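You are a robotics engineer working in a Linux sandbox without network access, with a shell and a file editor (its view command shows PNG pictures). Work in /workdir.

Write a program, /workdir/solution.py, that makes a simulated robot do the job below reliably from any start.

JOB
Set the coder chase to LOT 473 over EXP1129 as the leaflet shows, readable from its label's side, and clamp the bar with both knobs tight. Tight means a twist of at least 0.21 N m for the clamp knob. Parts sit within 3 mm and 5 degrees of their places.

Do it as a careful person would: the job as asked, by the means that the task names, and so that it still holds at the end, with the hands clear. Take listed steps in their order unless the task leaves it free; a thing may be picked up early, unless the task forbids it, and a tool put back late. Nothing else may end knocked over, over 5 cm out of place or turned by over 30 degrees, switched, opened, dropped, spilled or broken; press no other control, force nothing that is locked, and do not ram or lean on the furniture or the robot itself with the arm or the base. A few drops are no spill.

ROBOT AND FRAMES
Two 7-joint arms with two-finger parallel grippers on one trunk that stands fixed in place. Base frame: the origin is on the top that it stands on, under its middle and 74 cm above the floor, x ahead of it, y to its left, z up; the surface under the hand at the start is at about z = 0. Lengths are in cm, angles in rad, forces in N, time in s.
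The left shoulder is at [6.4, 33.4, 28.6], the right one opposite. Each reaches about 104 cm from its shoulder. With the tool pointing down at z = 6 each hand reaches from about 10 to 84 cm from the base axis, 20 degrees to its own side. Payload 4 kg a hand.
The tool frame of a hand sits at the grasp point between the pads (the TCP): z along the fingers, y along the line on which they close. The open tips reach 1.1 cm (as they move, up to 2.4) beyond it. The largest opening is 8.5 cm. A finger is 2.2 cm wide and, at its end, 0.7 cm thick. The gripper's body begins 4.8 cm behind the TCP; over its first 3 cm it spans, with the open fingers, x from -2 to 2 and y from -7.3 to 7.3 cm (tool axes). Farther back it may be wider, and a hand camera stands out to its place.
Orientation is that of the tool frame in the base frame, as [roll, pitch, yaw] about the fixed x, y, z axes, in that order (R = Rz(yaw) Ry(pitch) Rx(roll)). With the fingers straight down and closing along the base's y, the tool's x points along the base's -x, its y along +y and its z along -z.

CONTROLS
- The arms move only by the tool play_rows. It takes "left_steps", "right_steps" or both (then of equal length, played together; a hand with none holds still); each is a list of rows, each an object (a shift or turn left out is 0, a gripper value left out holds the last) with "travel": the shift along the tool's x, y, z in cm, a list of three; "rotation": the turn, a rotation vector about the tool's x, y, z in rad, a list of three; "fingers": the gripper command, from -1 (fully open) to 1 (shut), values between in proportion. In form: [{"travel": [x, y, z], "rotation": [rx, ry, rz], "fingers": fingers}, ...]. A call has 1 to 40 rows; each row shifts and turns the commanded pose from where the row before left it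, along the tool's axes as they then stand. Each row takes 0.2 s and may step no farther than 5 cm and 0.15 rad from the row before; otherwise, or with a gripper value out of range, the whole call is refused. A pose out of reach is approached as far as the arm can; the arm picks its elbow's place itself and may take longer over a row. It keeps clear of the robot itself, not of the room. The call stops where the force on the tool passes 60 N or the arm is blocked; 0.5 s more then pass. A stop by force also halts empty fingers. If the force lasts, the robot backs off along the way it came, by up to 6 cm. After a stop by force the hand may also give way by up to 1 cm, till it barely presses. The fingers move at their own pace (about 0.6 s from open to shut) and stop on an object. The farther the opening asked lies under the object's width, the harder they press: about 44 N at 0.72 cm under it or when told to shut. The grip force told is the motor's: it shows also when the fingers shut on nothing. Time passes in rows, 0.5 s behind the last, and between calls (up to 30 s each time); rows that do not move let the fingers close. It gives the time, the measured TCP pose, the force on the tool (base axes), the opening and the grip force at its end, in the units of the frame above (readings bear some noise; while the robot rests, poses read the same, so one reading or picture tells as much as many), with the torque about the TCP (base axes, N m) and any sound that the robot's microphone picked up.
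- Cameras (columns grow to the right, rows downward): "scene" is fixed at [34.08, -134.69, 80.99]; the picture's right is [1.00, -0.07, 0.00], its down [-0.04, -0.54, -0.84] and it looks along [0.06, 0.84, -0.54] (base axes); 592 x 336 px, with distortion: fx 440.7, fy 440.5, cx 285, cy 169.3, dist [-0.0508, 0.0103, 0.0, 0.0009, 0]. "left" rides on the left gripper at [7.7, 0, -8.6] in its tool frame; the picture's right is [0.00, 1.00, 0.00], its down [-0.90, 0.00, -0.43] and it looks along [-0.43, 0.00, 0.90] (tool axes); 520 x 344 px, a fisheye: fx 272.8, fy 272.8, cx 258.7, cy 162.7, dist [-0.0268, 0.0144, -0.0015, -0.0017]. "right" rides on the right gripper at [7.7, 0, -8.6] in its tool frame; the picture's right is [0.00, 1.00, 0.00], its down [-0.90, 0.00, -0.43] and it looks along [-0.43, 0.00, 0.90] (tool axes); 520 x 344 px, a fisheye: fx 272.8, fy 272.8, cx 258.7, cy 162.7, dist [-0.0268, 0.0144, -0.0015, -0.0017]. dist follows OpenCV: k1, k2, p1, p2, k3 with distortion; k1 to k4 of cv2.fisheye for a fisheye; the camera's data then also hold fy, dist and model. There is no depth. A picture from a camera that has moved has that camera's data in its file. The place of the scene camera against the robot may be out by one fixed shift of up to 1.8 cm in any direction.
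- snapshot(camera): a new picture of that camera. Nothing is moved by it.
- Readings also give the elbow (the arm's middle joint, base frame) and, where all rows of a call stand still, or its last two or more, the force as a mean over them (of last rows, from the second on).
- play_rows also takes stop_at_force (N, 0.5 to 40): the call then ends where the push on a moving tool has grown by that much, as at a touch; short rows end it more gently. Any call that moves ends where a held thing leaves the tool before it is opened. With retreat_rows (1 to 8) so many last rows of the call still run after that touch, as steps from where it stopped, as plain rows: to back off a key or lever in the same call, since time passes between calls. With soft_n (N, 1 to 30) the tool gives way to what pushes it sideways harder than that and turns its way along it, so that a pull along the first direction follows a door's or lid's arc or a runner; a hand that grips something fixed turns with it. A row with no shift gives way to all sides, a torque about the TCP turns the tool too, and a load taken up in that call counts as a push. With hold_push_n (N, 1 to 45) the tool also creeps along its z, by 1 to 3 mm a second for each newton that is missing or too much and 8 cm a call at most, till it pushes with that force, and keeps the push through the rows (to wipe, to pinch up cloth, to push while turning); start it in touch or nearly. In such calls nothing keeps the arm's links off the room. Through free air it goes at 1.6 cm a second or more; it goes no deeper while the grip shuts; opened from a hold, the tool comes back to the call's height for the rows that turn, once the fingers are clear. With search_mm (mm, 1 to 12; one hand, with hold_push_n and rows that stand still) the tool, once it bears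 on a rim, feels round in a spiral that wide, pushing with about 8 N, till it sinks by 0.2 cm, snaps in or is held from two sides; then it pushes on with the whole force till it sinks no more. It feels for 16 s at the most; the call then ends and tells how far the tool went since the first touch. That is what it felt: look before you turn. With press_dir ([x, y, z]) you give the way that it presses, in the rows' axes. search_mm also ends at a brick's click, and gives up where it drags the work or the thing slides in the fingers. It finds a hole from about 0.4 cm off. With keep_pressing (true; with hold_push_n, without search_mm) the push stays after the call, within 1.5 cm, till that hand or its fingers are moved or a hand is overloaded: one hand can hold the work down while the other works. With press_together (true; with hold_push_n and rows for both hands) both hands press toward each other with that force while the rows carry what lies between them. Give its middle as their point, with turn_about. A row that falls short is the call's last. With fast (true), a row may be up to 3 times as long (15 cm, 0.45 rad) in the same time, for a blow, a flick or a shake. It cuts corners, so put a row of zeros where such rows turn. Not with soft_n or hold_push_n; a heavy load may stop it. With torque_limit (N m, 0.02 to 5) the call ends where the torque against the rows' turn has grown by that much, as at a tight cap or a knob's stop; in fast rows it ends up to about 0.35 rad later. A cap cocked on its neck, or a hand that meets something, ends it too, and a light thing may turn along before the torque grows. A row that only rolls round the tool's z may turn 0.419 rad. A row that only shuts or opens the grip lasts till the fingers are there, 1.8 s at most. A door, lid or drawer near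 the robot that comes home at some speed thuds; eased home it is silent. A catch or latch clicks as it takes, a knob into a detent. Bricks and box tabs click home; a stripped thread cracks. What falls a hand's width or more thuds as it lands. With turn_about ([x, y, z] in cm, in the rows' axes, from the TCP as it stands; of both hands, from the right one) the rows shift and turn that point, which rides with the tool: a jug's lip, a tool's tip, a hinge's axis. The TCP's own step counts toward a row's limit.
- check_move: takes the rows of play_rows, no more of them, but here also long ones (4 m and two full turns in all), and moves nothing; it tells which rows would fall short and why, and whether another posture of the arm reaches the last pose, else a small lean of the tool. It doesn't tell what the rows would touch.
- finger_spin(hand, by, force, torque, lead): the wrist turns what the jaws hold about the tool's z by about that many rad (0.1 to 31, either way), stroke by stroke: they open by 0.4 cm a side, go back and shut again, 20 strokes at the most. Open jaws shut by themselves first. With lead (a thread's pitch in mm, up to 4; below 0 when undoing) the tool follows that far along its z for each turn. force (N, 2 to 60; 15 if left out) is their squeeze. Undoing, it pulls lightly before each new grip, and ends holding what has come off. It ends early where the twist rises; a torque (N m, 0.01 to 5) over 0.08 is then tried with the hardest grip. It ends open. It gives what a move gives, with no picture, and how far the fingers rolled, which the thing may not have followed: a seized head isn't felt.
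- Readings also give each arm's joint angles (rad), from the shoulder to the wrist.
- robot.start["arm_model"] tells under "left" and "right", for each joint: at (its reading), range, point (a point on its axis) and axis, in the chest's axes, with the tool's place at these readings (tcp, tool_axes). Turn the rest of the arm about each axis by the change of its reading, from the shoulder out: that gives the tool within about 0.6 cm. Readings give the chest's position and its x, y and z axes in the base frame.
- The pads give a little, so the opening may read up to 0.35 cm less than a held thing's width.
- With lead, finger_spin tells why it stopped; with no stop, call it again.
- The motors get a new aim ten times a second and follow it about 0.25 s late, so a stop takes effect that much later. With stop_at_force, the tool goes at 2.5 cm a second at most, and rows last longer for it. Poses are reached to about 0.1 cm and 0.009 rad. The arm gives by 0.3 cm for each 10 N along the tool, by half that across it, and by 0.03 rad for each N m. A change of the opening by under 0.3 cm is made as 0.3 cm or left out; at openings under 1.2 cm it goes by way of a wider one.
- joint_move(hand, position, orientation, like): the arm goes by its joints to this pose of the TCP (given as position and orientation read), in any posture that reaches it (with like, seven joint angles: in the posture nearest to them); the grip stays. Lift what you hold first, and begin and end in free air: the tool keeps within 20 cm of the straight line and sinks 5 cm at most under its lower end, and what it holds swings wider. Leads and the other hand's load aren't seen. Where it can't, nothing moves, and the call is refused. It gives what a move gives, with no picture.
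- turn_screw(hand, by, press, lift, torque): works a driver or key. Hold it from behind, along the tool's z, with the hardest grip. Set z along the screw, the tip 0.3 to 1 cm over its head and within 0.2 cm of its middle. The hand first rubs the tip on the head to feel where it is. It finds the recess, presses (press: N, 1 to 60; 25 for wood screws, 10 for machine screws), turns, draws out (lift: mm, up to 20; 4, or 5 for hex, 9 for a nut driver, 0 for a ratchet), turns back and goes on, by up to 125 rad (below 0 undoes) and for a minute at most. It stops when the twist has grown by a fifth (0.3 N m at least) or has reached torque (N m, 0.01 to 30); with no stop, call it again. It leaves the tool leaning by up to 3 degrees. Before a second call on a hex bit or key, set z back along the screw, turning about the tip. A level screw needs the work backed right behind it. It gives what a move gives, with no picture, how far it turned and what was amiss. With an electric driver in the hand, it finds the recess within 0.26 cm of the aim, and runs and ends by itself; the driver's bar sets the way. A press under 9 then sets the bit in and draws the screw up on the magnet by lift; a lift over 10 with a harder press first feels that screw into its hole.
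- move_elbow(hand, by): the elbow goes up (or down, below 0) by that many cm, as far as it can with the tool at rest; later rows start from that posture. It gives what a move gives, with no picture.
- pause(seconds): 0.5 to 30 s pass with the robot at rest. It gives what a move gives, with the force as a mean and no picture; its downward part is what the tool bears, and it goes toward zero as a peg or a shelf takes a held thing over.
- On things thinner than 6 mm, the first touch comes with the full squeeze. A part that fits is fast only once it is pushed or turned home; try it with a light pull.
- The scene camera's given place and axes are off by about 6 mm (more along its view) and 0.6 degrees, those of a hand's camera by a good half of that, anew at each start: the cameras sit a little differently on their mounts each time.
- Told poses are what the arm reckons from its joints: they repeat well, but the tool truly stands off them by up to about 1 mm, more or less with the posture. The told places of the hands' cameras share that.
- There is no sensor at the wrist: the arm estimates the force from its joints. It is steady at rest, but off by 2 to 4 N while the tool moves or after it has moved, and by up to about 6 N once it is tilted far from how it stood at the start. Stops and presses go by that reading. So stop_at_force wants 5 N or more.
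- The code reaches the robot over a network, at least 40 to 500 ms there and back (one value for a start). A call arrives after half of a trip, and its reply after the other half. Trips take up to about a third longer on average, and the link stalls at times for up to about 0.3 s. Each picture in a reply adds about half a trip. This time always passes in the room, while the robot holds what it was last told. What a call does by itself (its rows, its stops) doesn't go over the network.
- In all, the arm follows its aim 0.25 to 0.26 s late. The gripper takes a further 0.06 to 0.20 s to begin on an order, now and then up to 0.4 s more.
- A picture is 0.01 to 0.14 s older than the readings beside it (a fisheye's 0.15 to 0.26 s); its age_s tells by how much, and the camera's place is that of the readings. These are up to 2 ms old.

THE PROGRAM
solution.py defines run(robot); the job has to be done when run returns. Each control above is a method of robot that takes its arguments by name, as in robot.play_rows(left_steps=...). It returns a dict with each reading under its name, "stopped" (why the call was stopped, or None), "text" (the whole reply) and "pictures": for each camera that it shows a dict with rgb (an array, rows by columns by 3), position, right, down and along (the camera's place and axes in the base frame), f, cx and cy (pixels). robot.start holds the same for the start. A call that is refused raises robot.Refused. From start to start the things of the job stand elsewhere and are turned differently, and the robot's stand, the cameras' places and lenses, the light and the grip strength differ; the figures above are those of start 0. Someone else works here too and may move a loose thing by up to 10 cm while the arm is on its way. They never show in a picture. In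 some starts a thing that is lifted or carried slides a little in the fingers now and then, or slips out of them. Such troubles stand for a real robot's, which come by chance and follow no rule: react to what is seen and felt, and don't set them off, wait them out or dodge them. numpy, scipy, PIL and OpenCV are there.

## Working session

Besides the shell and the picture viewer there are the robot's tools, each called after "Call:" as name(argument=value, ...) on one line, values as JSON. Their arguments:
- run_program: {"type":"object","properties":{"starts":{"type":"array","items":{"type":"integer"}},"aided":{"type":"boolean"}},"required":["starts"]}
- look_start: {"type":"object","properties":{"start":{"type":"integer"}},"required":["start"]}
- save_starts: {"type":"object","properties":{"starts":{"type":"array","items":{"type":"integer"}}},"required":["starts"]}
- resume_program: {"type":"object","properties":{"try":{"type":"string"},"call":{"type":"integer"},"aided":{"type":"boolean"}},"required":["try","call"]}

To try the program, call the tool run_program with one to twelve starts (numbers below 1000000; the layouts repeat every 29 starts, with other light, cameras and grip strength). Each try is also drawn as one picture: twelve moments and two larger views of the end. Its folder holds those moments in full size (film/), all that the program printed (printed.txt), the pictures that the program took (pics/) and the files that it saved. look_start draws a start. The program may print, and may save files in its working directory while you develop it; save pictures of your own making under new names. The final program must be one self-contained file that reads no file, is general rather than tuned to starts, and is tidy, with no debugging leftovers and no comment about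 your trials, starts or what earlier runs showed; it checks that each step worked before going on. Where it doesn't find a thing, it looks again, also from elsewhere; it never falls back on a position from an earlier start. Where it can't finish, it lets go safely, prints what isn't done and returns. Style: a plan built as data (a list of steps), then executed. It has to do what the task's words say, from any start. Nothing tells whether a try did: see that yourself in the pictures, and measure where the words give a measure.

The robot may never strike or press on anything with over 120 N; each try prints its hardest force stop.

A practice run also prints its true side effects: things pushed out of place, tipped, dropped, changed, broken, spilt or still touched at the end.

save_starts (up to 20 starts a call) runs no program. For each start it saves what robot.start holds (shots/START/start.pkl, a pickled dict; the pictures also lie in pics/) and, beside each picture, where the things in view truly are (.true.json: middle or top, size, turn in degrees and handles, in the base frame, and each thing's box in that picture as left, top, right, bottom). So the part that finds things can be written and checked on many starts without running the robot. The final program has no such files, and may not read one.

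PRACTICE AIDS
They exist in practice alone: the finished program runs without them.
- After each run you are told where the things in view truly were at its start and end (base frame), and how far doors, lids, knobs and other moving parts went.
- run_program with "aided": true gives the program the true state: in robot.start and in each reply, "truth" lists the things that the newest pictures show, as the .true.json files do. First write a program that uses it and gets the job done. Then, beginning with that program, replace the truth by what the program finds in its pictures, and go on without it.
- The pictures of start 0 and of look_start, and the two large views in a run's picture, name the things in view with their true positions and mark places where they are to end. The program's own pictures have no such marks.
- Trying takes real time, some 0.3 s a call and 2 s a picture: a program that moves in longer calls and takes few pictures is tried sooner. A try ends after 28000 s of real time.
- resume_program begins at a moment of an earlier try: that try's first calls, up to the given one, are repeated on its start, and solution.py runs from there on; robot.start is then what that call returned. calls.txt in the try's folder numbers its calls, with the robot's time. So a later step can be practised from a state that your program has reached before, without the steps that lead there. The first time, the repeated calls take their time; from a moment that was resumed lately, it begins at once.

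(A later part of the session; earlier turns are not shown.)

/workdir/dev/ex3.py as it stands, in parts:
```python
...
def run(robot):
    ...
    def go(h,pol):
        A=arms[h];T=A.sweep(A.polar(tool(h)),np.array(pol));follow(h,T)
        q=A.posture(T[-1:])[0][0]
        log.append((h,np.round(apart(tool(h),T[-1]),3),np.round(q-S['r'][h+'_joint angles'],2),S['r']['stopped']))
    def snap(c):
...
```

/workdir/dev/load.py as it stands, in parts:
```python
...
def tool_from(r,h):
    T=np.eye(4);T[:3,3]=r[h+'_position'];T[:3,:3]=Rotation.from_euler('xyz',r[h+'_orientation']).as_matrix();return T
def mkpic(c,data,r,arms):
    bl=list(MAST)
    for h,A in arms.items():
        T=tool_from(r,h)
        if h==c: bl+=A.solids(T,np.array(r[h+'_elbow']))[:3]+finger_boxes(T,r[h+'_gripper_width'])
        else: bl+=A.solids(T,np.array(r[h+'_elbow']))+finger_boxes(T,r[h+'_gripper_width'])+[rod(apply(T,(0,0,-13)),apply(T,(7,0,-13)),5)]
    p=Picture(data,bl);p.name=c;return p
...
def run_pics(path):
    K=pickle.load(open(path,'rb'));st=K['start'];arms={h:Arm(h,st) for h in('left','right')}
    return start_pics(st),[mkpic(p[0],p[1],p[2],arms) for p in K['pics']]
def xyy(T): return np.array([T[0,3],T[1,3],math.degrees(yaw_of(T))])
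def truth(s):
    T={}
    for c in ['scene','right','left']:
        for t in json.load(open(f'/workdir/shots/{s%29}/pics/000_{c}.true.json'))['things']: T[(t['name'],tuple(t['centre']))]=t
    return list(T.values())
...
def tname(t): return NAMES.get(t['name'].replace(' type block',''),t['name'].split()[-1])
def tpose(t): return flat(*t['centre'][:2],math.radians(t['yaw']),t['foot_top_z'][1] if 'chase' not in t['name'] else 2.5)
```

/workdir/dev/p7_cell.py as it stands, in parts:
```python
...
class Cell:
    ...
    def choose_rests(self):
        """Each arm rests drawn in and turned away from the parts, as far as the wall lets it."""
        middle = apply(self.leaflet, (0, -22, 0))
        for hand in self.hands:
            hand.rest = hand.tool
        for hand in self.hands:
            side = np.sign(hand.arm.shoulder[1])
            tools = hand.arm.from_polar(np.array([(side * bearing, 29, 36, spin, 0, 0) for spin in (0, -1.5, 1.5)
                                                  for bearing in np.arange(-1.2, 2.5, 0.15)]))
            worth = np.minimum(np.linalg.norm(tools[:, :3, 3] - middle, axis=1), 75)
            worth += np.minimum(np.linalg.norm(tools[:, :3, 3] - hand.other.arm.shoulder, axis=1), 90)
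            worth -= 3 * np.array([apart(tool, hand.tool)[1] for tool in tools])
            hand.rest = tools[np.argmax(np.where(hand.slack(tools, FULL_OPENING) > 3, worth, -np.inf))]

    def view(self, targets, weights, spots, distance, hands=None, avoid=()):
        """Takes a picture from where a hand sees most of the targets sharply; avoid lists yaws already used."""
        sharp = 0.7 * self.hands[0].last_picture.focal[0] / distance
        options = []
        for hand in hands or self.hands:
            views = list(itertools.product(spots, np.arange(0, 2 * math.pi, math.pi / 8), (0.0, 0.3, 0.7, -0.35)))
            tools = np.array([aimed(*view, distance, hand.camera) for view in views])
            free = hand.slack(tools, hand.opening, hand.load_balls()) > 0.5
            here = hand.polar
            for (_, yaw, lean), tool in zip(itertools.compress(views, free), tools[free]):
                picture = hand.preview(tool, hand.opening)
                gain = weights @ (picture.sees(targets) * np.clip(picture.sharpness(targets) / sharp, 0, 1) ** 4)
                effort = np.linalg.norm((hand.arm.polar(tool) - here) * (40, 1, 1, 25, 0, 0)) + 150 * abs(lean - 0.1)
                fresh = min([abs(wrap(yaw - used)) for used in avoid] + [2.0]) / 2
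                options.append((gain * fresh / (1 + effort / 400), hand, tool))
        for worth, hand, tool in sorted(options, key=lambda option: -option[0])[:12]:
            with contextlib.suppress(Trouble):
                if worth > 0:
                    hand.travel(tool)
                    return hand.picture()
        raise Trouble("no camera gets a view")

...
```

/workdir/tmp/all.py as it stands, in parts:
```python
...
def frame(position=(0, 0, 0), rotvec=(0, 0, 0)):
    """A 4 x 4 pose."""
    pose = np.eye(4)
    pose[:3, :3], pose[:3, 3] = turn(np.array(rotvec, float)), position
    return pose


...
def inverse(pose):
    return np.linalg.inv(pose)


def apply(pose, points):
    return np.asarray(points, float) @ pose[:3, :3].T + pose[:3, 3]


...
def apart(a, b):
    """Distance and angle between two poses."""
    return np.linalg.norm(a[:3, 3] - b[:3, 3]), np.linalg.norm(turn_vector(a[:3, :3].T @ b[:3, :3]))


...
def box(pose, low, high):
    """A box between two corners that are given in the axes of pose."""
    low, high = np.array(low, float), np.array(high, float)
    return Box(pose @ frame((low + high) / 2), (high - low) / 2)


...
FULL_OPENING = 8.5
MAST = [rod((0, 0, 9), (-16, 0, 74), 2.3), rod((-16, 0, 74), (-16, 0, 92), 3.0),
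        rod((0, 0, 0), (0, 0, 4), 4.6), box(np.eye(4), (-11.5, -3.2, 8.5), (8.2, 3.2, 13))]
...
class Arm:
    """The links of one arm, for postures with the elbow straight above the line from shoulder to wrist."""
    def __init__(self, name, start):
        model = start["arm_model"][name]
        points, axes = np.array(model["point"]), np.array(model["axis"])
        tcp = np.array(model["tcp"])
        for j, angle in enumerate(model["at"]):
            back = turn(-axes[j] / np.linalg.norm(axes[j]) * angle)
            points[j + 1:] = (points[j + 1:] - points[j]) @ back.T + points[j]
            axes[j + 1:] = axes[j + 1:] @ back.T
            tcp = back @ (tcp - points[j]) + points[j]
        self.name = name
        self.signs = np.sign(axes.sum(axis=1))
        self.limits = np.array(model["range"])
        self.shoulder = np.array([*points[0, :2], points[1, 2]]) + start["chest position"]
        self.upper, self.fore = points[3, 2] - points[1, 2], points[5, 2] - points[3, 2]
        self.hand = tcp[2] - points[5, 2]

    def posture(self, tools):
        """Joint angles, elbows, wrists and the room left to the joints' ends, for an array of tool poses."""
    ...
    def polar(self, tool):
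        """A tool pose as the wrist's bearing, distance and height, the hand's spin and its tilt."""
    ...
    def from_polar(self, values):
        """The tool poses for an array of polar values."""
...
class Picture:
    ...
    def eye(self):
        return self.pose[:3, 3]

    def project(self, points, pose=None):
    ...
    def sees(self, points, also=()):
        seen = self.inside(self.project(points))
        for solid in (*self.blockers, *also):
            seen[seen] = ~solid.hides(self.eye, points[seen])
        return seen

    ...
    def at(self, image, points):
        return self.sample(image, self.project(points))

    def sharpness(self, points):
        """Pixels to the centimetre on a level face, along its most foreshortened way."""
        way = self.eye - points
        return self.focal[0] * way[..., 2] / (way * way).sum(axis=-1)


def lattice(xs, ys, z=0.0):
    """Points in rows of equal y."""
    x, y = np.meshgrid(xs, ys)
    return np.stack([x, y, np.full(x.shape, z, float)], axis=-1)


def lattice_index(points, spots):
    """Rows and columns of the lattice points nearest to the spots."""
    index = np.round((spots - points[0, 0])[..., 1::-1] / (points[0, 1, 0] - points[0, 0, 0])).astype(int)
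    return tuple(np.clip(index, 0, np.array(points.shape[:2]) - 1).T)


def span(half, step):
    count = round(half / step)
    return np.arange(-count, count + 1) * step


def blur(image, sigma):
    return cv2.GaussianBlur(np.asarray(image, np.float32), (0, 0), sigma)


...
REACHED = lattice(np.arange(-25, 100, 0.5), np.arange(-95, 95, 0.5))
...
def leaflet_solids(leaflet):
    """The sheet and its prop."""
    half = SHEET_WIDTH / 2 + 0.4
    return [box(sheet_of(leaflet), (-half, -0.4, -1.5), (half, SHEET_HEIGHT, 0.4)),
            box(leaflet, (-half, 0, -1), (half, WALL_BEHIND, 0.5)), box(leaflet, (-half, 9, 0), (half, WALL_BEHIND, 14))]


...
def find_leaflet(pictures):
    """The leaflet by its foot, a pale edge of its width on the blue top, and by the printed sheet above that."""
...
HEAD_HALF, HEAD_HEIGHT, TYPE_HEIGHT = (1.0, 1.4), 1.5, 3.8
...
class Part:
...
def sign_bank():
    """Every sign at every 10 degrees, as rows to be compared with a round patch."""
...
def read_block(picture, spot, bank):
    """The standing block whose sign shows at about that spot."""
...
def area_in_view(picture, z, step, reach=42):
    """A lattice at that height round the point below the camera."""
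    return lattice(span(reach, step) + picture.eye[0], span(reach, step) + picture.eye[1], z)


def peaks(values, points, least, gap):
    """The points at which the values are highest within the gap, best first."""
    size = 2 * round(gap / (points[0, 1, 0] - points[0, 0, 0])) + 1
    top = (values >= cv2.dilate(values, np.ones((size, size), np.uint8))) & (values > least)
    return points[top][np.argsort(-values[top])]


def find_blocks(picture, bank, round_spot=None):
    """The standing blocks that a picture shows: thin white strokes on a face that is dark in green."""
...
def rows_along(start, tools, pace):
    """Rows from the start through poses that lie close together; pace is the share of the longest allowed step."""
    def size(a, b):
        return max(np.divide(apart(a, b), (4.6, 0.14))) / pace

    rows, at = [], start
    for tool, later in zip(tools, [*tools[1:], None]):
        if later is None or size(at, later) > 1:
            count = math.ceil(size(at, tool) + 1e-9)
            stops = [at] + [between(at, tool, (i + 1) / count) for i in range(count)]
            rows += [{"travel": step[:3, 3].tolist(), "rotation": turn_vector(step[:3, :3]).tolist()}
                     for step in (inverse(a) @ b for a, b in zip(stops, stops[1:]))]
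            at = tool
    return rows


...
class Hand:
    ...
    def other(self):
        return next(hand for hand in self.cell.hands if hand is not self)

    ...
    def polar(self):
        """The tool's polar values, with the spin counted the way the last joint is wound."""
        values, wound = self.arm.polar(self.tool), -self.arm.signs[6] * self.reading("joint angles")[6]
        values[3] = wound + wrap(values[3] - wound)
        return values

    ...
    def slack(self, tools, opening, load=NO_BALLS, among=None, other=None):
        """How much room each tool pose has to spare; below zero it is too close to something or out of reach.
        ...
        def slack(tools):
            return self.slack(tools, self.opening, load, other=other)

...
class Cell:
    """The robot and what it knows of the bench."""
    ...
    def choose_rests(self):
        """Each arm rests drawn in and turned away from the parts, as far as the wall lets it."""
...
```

Call:
run_program(starts=[24,21])

```text
start 24: the program ran to its end; ended at 268 s after 238 calls; force stops 0; side effects: none; picture: runs/009_start24/film.png
truly, at the start (base frame, cm): coder chase middle [13.9, 2.6, 3.4], turned 86.0 degrees; letter l type block middle [28.3, -10.7, 1.9], turned 14.0 degrees; letter o type block middle [29.8, 16.4, 1.9], turned 35.0 degrees; letter t type block middle [38.2, -21.0, 1.9], turned 21.0 degrees; four type block middle [33.3, 35.7, 1.9], turned -81.0 degrees; seven type block middle [36.0, -30.2, 1.9], turned -13.0 degrees; three type block middle [12.1, 26.1, 1.9], turned -109.0 degrees; letter e type block middle [7.7, -14.9, 1.9], turned 101.0 degrees; letter x type block middle [4.6, 16.1, 1.9], turned -165.0 degrees; letter p type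 block middle [12.5, -16.2, 1.9], turned -61.0 degrees; one type block middle [24.3, 7.9, 1.9], turned -45.0 degrees; one type block middle [30.0, -34.3, 1.9], turned 27.0 degrees; two type block middle [37.7, 30.6, 1.9], turned -178.0 degrees; nine type block middle [1.7, -14.4, 1.9], turned -97.0 degrees; clamp bar middle [36.8, 5.4, 0.5], turned 77.0 degrees; clamp knob middle [44.7, 24.9, 1.0], turned -149.0 degrees
truly, at the end (base frame, cm): coder chase middle [13.9, 2.6, 3.4], turned 86.0 degrees; letter l type block middle [28.3, -10.7, 1.9], turned 14.0 degrees; letter o type block middle [29.8, 16.4, 1.9], turned 35.0 degrees; letter t type block middle [38.2, -21.0, 1.9], turned 21.0 degrees; four type block middle [33.3, 35.7, 1.9], turned -81.0 degrees; seven type block middle [36.0, -30.2, 1.9], turned -13.0 degrees; three type block middle [12.1, 26.1, 1.9], turned -109.0 degrees; letter e type block middle [7.7, -14.9, 1.9], turned 101.0 degrees; letter x type block middle [4.6, 16.1, 1.9], turned -165.0 degrees; letter p type block middle [12.5, -16.2, 1.9], turned -61.0 degrees; one type block middle [24.3, 7.9, 1.9], turned -45.0 degrees; one type block middle [30.0, -34.3, 1.9], turned 27.0 degrees; two type block middle [37.7, 30.6, 1.9], turned -178.0 degrees; nine type block middle [1.7, -14.4, 1.9], turned -97.0 degrees; clamp bar middle [36.8, 5.4, 0.5], turned 77.0 degrees; clamp knob middle [44.7, 24.9, 1.0], turned -149.0 degrees
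False {'4': 1} {'round': 7, 'search': 31} 182.1
[([3.02, 0.08, 0.01], [2.98, 0.07, 0.0]), ([0.05, -0.06, 2.96], [0.05, -0.06, 2.96]), ([0.0, 0.0, 0.0], [0.0, 0.0, 0.0]), ([-0.04, 0.13, 0.02], [-0.04, 0.11, 0.01]), ([0.0, 0.0, 0.0], [0.0, 0.0, 0.0]), ([-0.0009, -0.0021, 0.1435], [-0.0003, -0.0022, 0.1416]), ([-0.0, -0.0, -0.0], [-0.0, -0.0, -0.0]), ([-0.0, -0.0, -0.0], [-0.0, -0.0, -0.0]), ([-0.0, -0.0, -0.0], [-0.0, -0.0, -0.0])]

start 21: the program crashed; ended at 224 s after 45 calls; force stops 0; side effects: none; picture: runs/009_start21/film.png
truly, at the start (base frame, cm): coder chase middle [33.2, 29.0, 3.4], turned -133.0 degrees; letter l type block middle [36.0, 12.6, 1.9], turned -131.0 degrees; letter o type block middle [21.8, 54.6, 1.9], turned 17.0 degrees; letter t type block middle [31.1, 6.5, 1.9], turned 70.0 degrees; four type block middle [28.7, 45.7, 1.9], turned 18.0 degrees; seven type block middle [11.0, -9.1, 1.9], turned -37.0 degrees; three type block middle [47.3, 23.4, 1.9], turned -130.0 degrees; letter e type block middle [7.0, -5.2, 1.9], turned 97.0 degrees; letter x type block middle [59.5, 35.9, 1.9], turned -51.0 degrees; letter p type block middle [1.0, 17.1, 1.9], turned 169.0 degrees; one type block middle [49.7, 63.0, 1.9], turned -167.0 degrees; one type block middle [27.1, 41.4, 1.9], turned -134.0 degrees; two type block middle [16.7, 29.9, 1.9], turned 135.0 degrees; nine type block middle [28.2, 2.7, 1.9], turned 27.0 degrees; clamp bar middle [37.6, 21.0, 0.5], turned -134.0 degrees; clamp knob middle [55.2, 55.9, 1.0], turned 52.0 degrees
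truly, at the end (base frame, cm): coder chase middle [33.2, 29.0, 3.4], turned -133.0 degrees; letter l type block middle [36.0, 12.6, 1.9], turned -131.0 degrees; letter o type block middle [21.8, 54.6, 1.9], turned 17.0 degrees; letter t type block middle [31.1, 6.5, 1.9], turned 70.0 degrees; four type block middle [28.7, 45.7, 1.9], turned 18.0 degrees; seven type block middle [11.0, -9.1, 1.9], turned -37.0 degrees; three type block middle [47.3, 23.4, 1.9], turned -130.0 degrees; letter e type block middle [7.0, -5.2, 1.9], turned 97.0 degrees; letter x type block middle [59.5, 35.9, 1.9], turned -51.0 degrees; letter p type block middle [1.0, 17.1, 1.9], turned 169.0 degrees; one type block middle [49.7, 63.0, 1.9], turned -167.0 degrees; one type block middle [27.1, 41.4, 1.9], turned -134.0 degrees; two type block middle [16.7, 29.9, 1.9], turned 135.0 degrees; nine type block middle [28.2, 2.7, 1.9], turned 27.0 degrees; clamp bar middle [37.6, 21.0, 0.5], turned -134.0 degrees; clamp knob middle [55.2, 55.9, 1.0], turned 52.0 degrees
False {'1': 1, 'knob': 1} {'round': 7, 'search': 14} 224.1
Traceback (most recent call last):
  File "solution.py", line 1219, in run
    for h in cell.hands: cell.calibrate(h)
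                         ~~~~~~~~~~~~~~^^^
  File "solution.py", line 1201, in calibrate
    pictures.append(self.view(targets, np.ones(len(targets)), apply(self.chase.pose, [(x, 0, 0)]), distance,
                    ~~~~~~~~~^^^^^^^^^^^^^^^^^^^^^^^^^^^^^^^^^^^^^^^^^^^^^^^^^^^^^^^^^^^^^^^^^^^^^^^^^^^^^^^
  File "solution.py", line 1134, in view
    raise Trouble("no camera gets a view")
<run_path>.Trouble: no camera gets a view
```

```bash
cd /workdir; cut -c1-230 runs/009_start21/calls.txt | tail -22
```

```text
24 71.6 s check_move
25 78.3 s play_rows
26 80.3 s move_elbow
27 80.5 s snapshot
28 81.3 s check_move
29 83.5 s play_rows
30 83.7 s snapshot
31 85.0 s check_move
32 87.6 s play_rows
33 87.8 s snapshot
34 118.0 s check_move
35 121.0 s play_rows
36 121.2 s snapshot
37 151.4 s check_move
38 155.7 s play_rows
39 155.8 s snapshot
40 186.1 s check_move
41 189.7 s play_rows
42 189.8 s snapshot
43 220.1 s check_move
44 224.1 s play_rows
45 224.3 s snapshot
```

View /workdir/runs/009_start21/film.png

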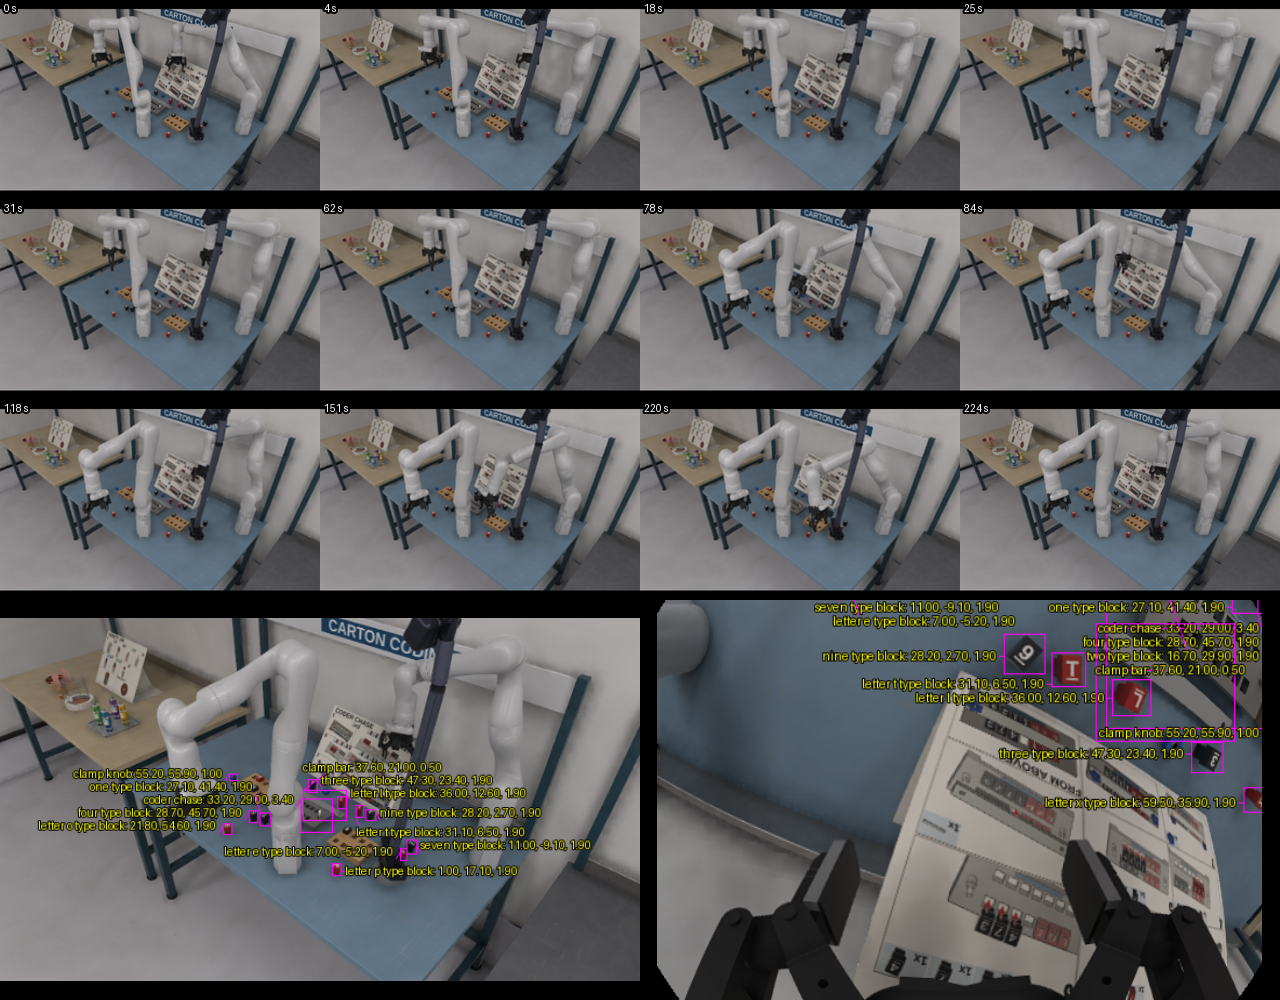

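```bash
cd /workdir; cat > dev/mock.py <<'E'
exec(open('/workdir/dev/load.py').read())
ROOMS=pickle.load(open('/workdir/tmp/rooms.pkl','rb'))
class Mock:
    class Refused(Exception): pass
    def __init__(s,n):
        s.start=pickle.load(open(f'/workdir/shots/{n}/start.pkl','rb'));s.r={k:v for k,v in s.start.items() if k not in('pictures','arm_model')}
        s.arms={h:Arm(h,s.start) for h in('left','right')};s.rows=0;s.r['stopped']=None
    def put(s,h,T):
        q,e,_,_=s.arms[h].posture(T[None]);s.r=dict(s.r)
        s.r[h+'_position']=T[:3,3];s.r[h+'_orientation']=Rotation.from_matrix(T[:3,:3]).as_euler('xyz');s.r[h+'_joint angles']=q[0];s.r[h+'_elbow']=e[0]
    def check_move(s,**k): return {'text':'every row is in reach'}
    def play_rows(s,left_steps=None,right_steps=None,**k):
        for h,rows in(('left',left_steps),('right',right_steps)):
            if rows:
                assert len(rows)<=40;T=tool_from(s.r,h);s.rows+=len(rows)+2.5
                for r in rows:
                    assert np.linalg.norm(r.get('travel',0))<=5 and np.linalg.norm(r.get('rotation',0))<=.15
                    T=T@frame(r.get('travel',(0,0,0)),r.get('rotation',(0,0,0)))
                    if 'fingers' in r: s.r[h+'_gripper_width']=(1-r['fingers'])*4.25
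                s.put(h,T)
        return s.r
    def move_elbow(s,**k): return s.r
    def joint_move(s,**k): return s.r
def mock_cell(n,behind=19):
    m=Mock(n);c=Cell(m);L,tr=ROOMS[n%29]
    for h in c.hands:
        p=h.polar;m.put(h.name,h.arm.from_polar(np.array([[p[0],33,38,-math.copysign(2.1,p[3]),0,0]]))[0]);c.readings=m.r
    c.leaflet=L;c.fixtures=MAST+leaflet_solids(L)+[box(L@frame((0,behind,0)),(-200,0,-10),(200,50,200))]
    c.trays=[box(t,(-8,-5.8,0),(8,5.8,4)) for t in tr]
    for t in truth(n):
        k='type' if 'type' in t['name'] else t['name'].split()[-1]
        p=Part(k,tpose(t),tname(t) if k=='type' else '');c.parts.append(p)
        if k=='chase': c.chase=p
    c.top=(apply(inverse(L),REACHED)[...,1]<0)&(apply(inverse(L),REACHED)[...,1]>-48)&(np.abs(apply(inverse(L),REACHED)[...,0])<50)
    c.choose_rests()
    return m,c
E
cat > tmp/m.py <<'E'
exec(open('/workdir/dev/mock.py').read())
for n in range(29):
    m,c=mock_cell(n)
    print(n,[(h.arm.polar(h.rest)[[0,3]].round(1).tolist(),round(h.slack(h.rest[None],8.5)[0],1)) for h in c.hands])
E
python3 tmp/m.py
```

```text
0 [([2.2, 0.0], np.float64(4.2)), ([-2.2, -1.5], np.float64(11.7))]
1 [([1.6, 0.0], np.float64(11.7)), ([-1.9, 0.0], np.float64(11.7))]
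2 [([2.2, -1.5], np.float64(5.1)), ([-2.2, -1.5], np.float64(11.7))]
3 [([1.8, -0.0], np.float64(3.6)), ([-2.2, -1.5], np.float64(11.7))]
4 [([2.2, -1.5], np.float64(4.7)), ([-2.4, -1.5], np.float64(9.1))]
5 [([2.2, -1.5], np.float64(11.7)), ([-2.2, -1.5], np.float64(11.7))]
6 [([2.2, -1.5], np.float64(11.2)), ([-2.2, -1.5], np.float64(11.7))]
7 [([2.1, 0.0], np.float64(5.6)), ([-2.2, -1.5], np.float64(11.7))]
8 [([2.2, -1.5], np.float64(5.6)), ([-2.4, -1.5], np.float64(9.1))]
9 [([2.2, 1.5], np.float64(11.7)), ([-1.3, 0.0], np.float64(11.7))]
10 [([2.2, -1.5], np.float64(4.8)), ([-2.2, -1.5], np.float64(11.7))]
11 [([2.2, -1.5], np.float64(3.6)), ([-2.2, -1.5], np.float64(11.7))]
12 [([1.8, -0.0], np.float64(11.7)), ([-1.9, 0.0], np.float64(11.7))]
13 [([2.4, 0.0], np.float64(4.0)), ([-2.4, -1.5], np.float64(9.1))]
14 [([2.2, -1.5], np.float64(9.5)), ([-2.2, -1.5], np.float64(11.7))]
15 [([1.8, -0.0], np.float64(4.7)), ([-2.2, -1.5], np.float64(11.7))]
16 [([2.4, 1.5], np.float64(9.1)), ([-2.4, 1.5], np.float64(4.6))]
17 [([1.9, -0.0], np.float64(3.6)), ([-2.2, -1.5], np.float64(11.7))]
18 [([2.2, 1.5], np.float64(11.7)), ([-2.4, 1.5], np.float64(5.8))]
19 [([2.2, -1.5], np.float64(6.4)), ([-2.2, -1.5], np.float64(11.7))]
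20 [([2.2, -1.5], np.float64(4.3)), ([-2.2, -1.5], np.float64(11.7))]
21 [([2.2, 1.5], np.float64(11.7)), ([1.2, -0.0], np.float64(2.1))]
22 [([2.2, -1.5], np.float64(5.4)), ([-2.4, -1.5], np.float64(9.1))]
23 [([2.4, -1.5], np.float64(6.2)), ([-2.4, -1.5], np.float64(9.1))]
24 [([2.1, 0.0], np.float64(11.7)), ([-1.8, 0.0], np.float64(11.7))]
25 [([2.2, 0.0], np.float64(5.1)), ([-2.4, -1.5], np.float64(9.1))]
26 [([2.4, -1.5], np.float64(3.7)), ([-2.2, -1.5], np.float64(11.7))]
27 [([2.2, -1.5], np.float64(9.3)), ([-2.2, -1.5], np.float64(11.7))]
28 [([2.2, 1.5], np.float64(11.7)), ([-2.4, 1.5], np.float64(5.0))]
```

```bash
cd /workdir; python3 - <<'E'
p='/workdir/dev/p7_cell.py';s=open(p).read()
a=s.index("            worth = np.minimum(np.linalg.norm(tools");b=s.index("    def view(")
s=s[:a]+'''            worth = 8 * np.minimum(hand.slack(tools, FULL_OPENING), 7)
            worth += np.minimum(np.linalg.norm((tools[:, :3, 3] - middle)[:, :2], axis=1), 50)
            worth += np.minimum(np.linalg.norm(tools[:, :3, 3] - hand.other.arm.shoulder, axis=1), 85)
            hand.rest = tools[np.argmax(worth - [3 * apart(tool, hand.tool)[1] for tool in tools])]

'''+s[b:]
open(p,'w').write(s)
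E
python3 tmp/m.py | sed 's/np.float64//g' | paste - - ; cat > tmp/m2.py <<'E'
exec(open('/workdir/dev/load.py').read())
bank=sign_bank()
for s in (24,21):
    a,b=run_pics(f'runs/009_start{s}/ex3.pkl');P=a+b;T=truth(s)
    L,sc=find_leaflet(P[:10])
    for p in P: p.blockers+=leaflet_solids(L)
    H=[p for p in b if p.name!='scene']
    good={};bad=[];t=time.time()
    for i,p in enumerate(H):
        F=find_blocks(p,bank);hit=set()
        for k in F:
            d=[np.linalg.norm(tpose(x)[:2,3]-k.pose[:2,3]) for x in T];x=T[int(np.argmin(d))];e=xyy(inverse(tpose(x))@k.pose)
            if min(d)<2 and tname(x)==k.sign and abs(e[2])<15: good.setdefault(k.sign,[]).append(round(k.trust,2));hit.add(int(np.argmin(d)))
            elif k.sign not in 'F58' or min(d)<2: bad.append((i,k.sign,tname(x) if min(d)<2 else '-',round(e[2]),round(k.trust,2),round(float(p.sharpness(k.pose[:3,3])),1)))
        for j,x in enumerate(T):
            c=tpose(x)[:3,3]
            if 'type' in x['name'] and j not in hit and p.sharpness(c)>6 and p.sees(c+lattice((-1.5,1.5),(-1.5,1.5))).all(): print('miss',i,tname(x),round(float(p.sharpness(c)),1),p.project(c).round(),end='; ')
    print('\n',{k:(len(v),min(v),max(v)) for k,v in good.items()},'\n  bad',bad,round(time.time()-t,1),len(H))
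E
python3 tmp/m2.py
```

```text
0 [([2.4, 0.0], (8.5)), ([-2.4, -1.5], (9.1))]	1 [([1.6, 0.0], (11.7)), ([-1.9, 0.0], (11.7))]
2 [([2.4, -1.5], (9.1)), ([-2.4, -1.5], (9.1))]	3 [([2.4, -1.5], (9.1)), ([-2.4, -1.5], (9.1))]
4 [([2.4, -1.5], (9.0)), ([-2.4, -1.5], (9.1))]	5 [([2.4, -1.5], (9.1)), ([-2.4, -1.5], (9.1))]
6 [([2.4, -1.5], (9.1)), ([-2.4, -1.5], (9.1))]	7 [([2.4, -1.5], (9.1)), ([-2.4, -1.5], (9.1))]
8 [([2.4, -1.5], (9.1)), ([-2.4, -1.5], (9.1))]	9 [([2.4, 1.5], (9.1)), ([-1.3, 0.0], (11.7))]
10 [([2.4, -1.5], (9.1)), ([-2.4, -1.5], (9.1))]	11 [([2.4, -1.5], (8.0)), ([-2.4, -1.5], (9.1))]
12 [([1.8, -0.0], (11.7)), ([-1.9, 0.0], (11.7))]	13 [([2.4, 0.0], (4.0)), ([-2.4, -1.5], (9.1))]
14 [([2.4, -1.5], (9.1)), ([-2.4, -1.5], (9.1))]	15 [([1.9, -0.0], (9.1)), ([-2.4, -1.5], (9.1))]
16 [([2.4, 1.5], (9.1)), ([-2.4, -0.0], (7.0))]	17 [([2.4, -1.5], (9.1)), ([-2.4, -1.5], (9.1))]
18 [([2.4, 1.5], (9.1)), ([-2.4, -0.0], (7.3))]	19 [([2.4, -1.5], (9.1)), ([-2.4, -1.5], (9.1))]
20 [([2.4, -1.5], (8.7)), ([-2.4, -1.5], (9.1))]	21 [([2.4, 1.5], (9.1)), ([-2.4, -0.0], (2.4))]
22 [([2.4, -1.5], (9.1)), ([-2.4, -1.5], (9.1))]	23 [([2.4, 0.0], (8.8)), ([-2.4, -1.5], (9.1))]
24 [([2.1, 0.0], (11.7)), ([-1.3, 0.0], (11.7))]	25 [([2.4, 0.0], (9.1)), ([-2.4, -1.5], (9.1))]
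26 [([2.4, 0.0], (6.5)), ([-2.4, -1.5], (9.1))]	27 [([2.4, -1.5], (9.1)), ([-2.4, -1.5], (9.1))]
28 [([2.4, 1.5], (9.1)), ([-2.4, -0.0], (6.8))]	
miss 1 4 6.1 [254. 128.]; miss 6 P 6.3 [416.  96.]; miss 10 4 7.9 [188. 198.]; miss 17 2 6.5 [408. 172.]; miss 30 X 6.2 [ 86. 147.]; miss 30 P 6.7 [377. 188.]; miss 32 9 6.5 [ 42. 166.]; miss 34 X 6.2 [ 83. 147.]; miss 34 P 6.8 [375. 187.]; miss 35 E 6.0 [72. 72.]; miss 37 9 6.5 [433.  23.]; 
 {'2': (5, 0.93, 0.96), '4': (2, 0.91, 0.93), '7': (5, 0.91, 0.94), '1': (15, 0.93, 0.97), 'O': (7, 0.92, 0.95), 'L': (8, 0.95, 0.97), 'T': (3, 0.95, 0.96), 'P': (15, 0.83, 0.93), 'E': (9, 0.91, 0.94), 'X': (5, 0.93, 0.96), '9': (1, 0.94, 0.94), '3': (5, 0.93, 0.94)} 
  bad [(22, '1', '-', 113, 0.82, 4.5), (25, '1', '-', 104, 0.8, 4.5)] 22.1 38
miss 0 4 6.3 [204.  91.]; miss 3 9 6.2 [332.  76.]; miss 6 P 6.1 [ 90. 164.]; miss 8 E 6.5 [132.  40.]; 
 {'O': (2, 0.95, 0.95), '1': (5, 0.93, 0.98), '4': (2, 0.92, 0.93), 'T': (5, 0.93, 0.95), 'L': (4, 0.95, 0.96), '9': (3, 0.87, 0.92), '7': (3, 0.91, 0.94), '2': (1, 0.93, 0.93), 'X': (1, 0.95, 0.95), '3': (1, 0.95, 0.95), 'P': (2, 0.93, 0.93), 'E': (1, 0.95, 0.95)} 
  bad [] 7.1 13
```

```bash
cd /workdir; cat > tmp/m2.py <<'E'
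exec(open('/workdir/dev/load.py').read())
bank=sign_bank();ims=[]
for s,ms in ((24,[(1,'4'),(6,'P'),(10,'4'),(17,'2'),(30,'X'),(30,'P'),(32,'9'),(35,'E'),(37,'9')]),(21,[(0,'4'),(3,'9'),(6,'P'),(8,'E')])):
    a,b=run_pics(f'runs/009_start{s}/ex3.pkl');T=truth(s);H=[p for p in b if p.name!='scene']
    for i,sg in ms:
        p=H[i];c=[tpose(x) for x in T if tname(x)==sg][0][:3,3]
        ims.append(cv2.resize(p.at(p.rgb,lattice(span(4,.05),-span(4,.05))+c)[...,::-1],(240,240)))
        k=read_block(p,c,bank);print(sg,k.sign,round(k.trust,2),(k.pose[:3,3]-c).round(1),end=' | ')
        points = area_in_view(p, TYPE_HEIGHT, 0.15, min(42, 1.4 * p.eye[2]));light = p.at(p.light, points)
        ground = cv2.morphologyEx(light, cv2.MORPH_OPEN, cv2.getStructuringElement(cv2.MORPH_ELLIPSE, (7, 7)))
        st=blur((light - ground) * (ground < -0.3), 4.0);ix=lattice_index(points,c[None]);print(st[ix],ground[ix],len(peaks(st*(p.sharpness(points)>4),points,.05,1.2)),round(p.level,2),round(p.tint,2))
ims+=[ims[0]*0]*(14-len(ims))
cv2.imwrite('tmp/a.png',np.vstack([np.hstack(ims[:7]),np.hstack(ims[7:])]))
E
python3 tmp/m2.py; grep -c check_move runs/009_start24/calls.txt;  grep -c play_rows runs/009_start24/calls.txt; grep -c elbow runs/009_start24/calls.txt
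```

```text
4 4 0.94 [0.1 0.1 0. ] | [0.06] [-0.17] 4 4.4 0.24
P P 0.91 [-0.1 -0.2  0. ] | [0.01] [-0.06] 30 4.47 0.19
4 4 0.91 [ 0.2 -0.   0. ] | [0.16] [-0.14] 22 4.37 0.19
2 2 0.96 [-0.  -0.1  0. ] | [0.01] [0.12] 14 4.39 0.25
X X 0.96 [-0.1  0.4  0. ] | [0.03] [-0.28] 27 4.52 0.22
P P 0.92 [ 0.  -0.2  0. ] | [0.02] [-0.14] 27 4.52 0.22
9 9 0.93 [-0.4 -0.2  0. ] | [0.] [0.23] 36 4.4 0.23
E E 0.92 [-0.   0.3  0. ] | [0.] [0.04] 29 4.48 0.2
9 9 0.9 [-0.3 -0.3  0. ] | [0.] [0.19] 30 4.5 0.19
4 4 0.95 [0.1 0.  0. ] | [0.04] [-0.04] 17 4.7 0.29
9 9 0.95 [ 0.1 -0.2  0. ] | [0.03] [0.19] 10 4.56 0.27
P P 0.92 [0.2 0.1 0. ] | [0.] [0.03] 22 4.65 0.24
E E 0.95 [ 0.3 -0.3  0. ] | [0.] [0.04] 33 4.67 0.26
123
65
10[ WARN:0@1.852] global loadsave.cpp:1063 imwrite_ Unsupported depth image for selected encoder is fallbacked to CV_8U.
```

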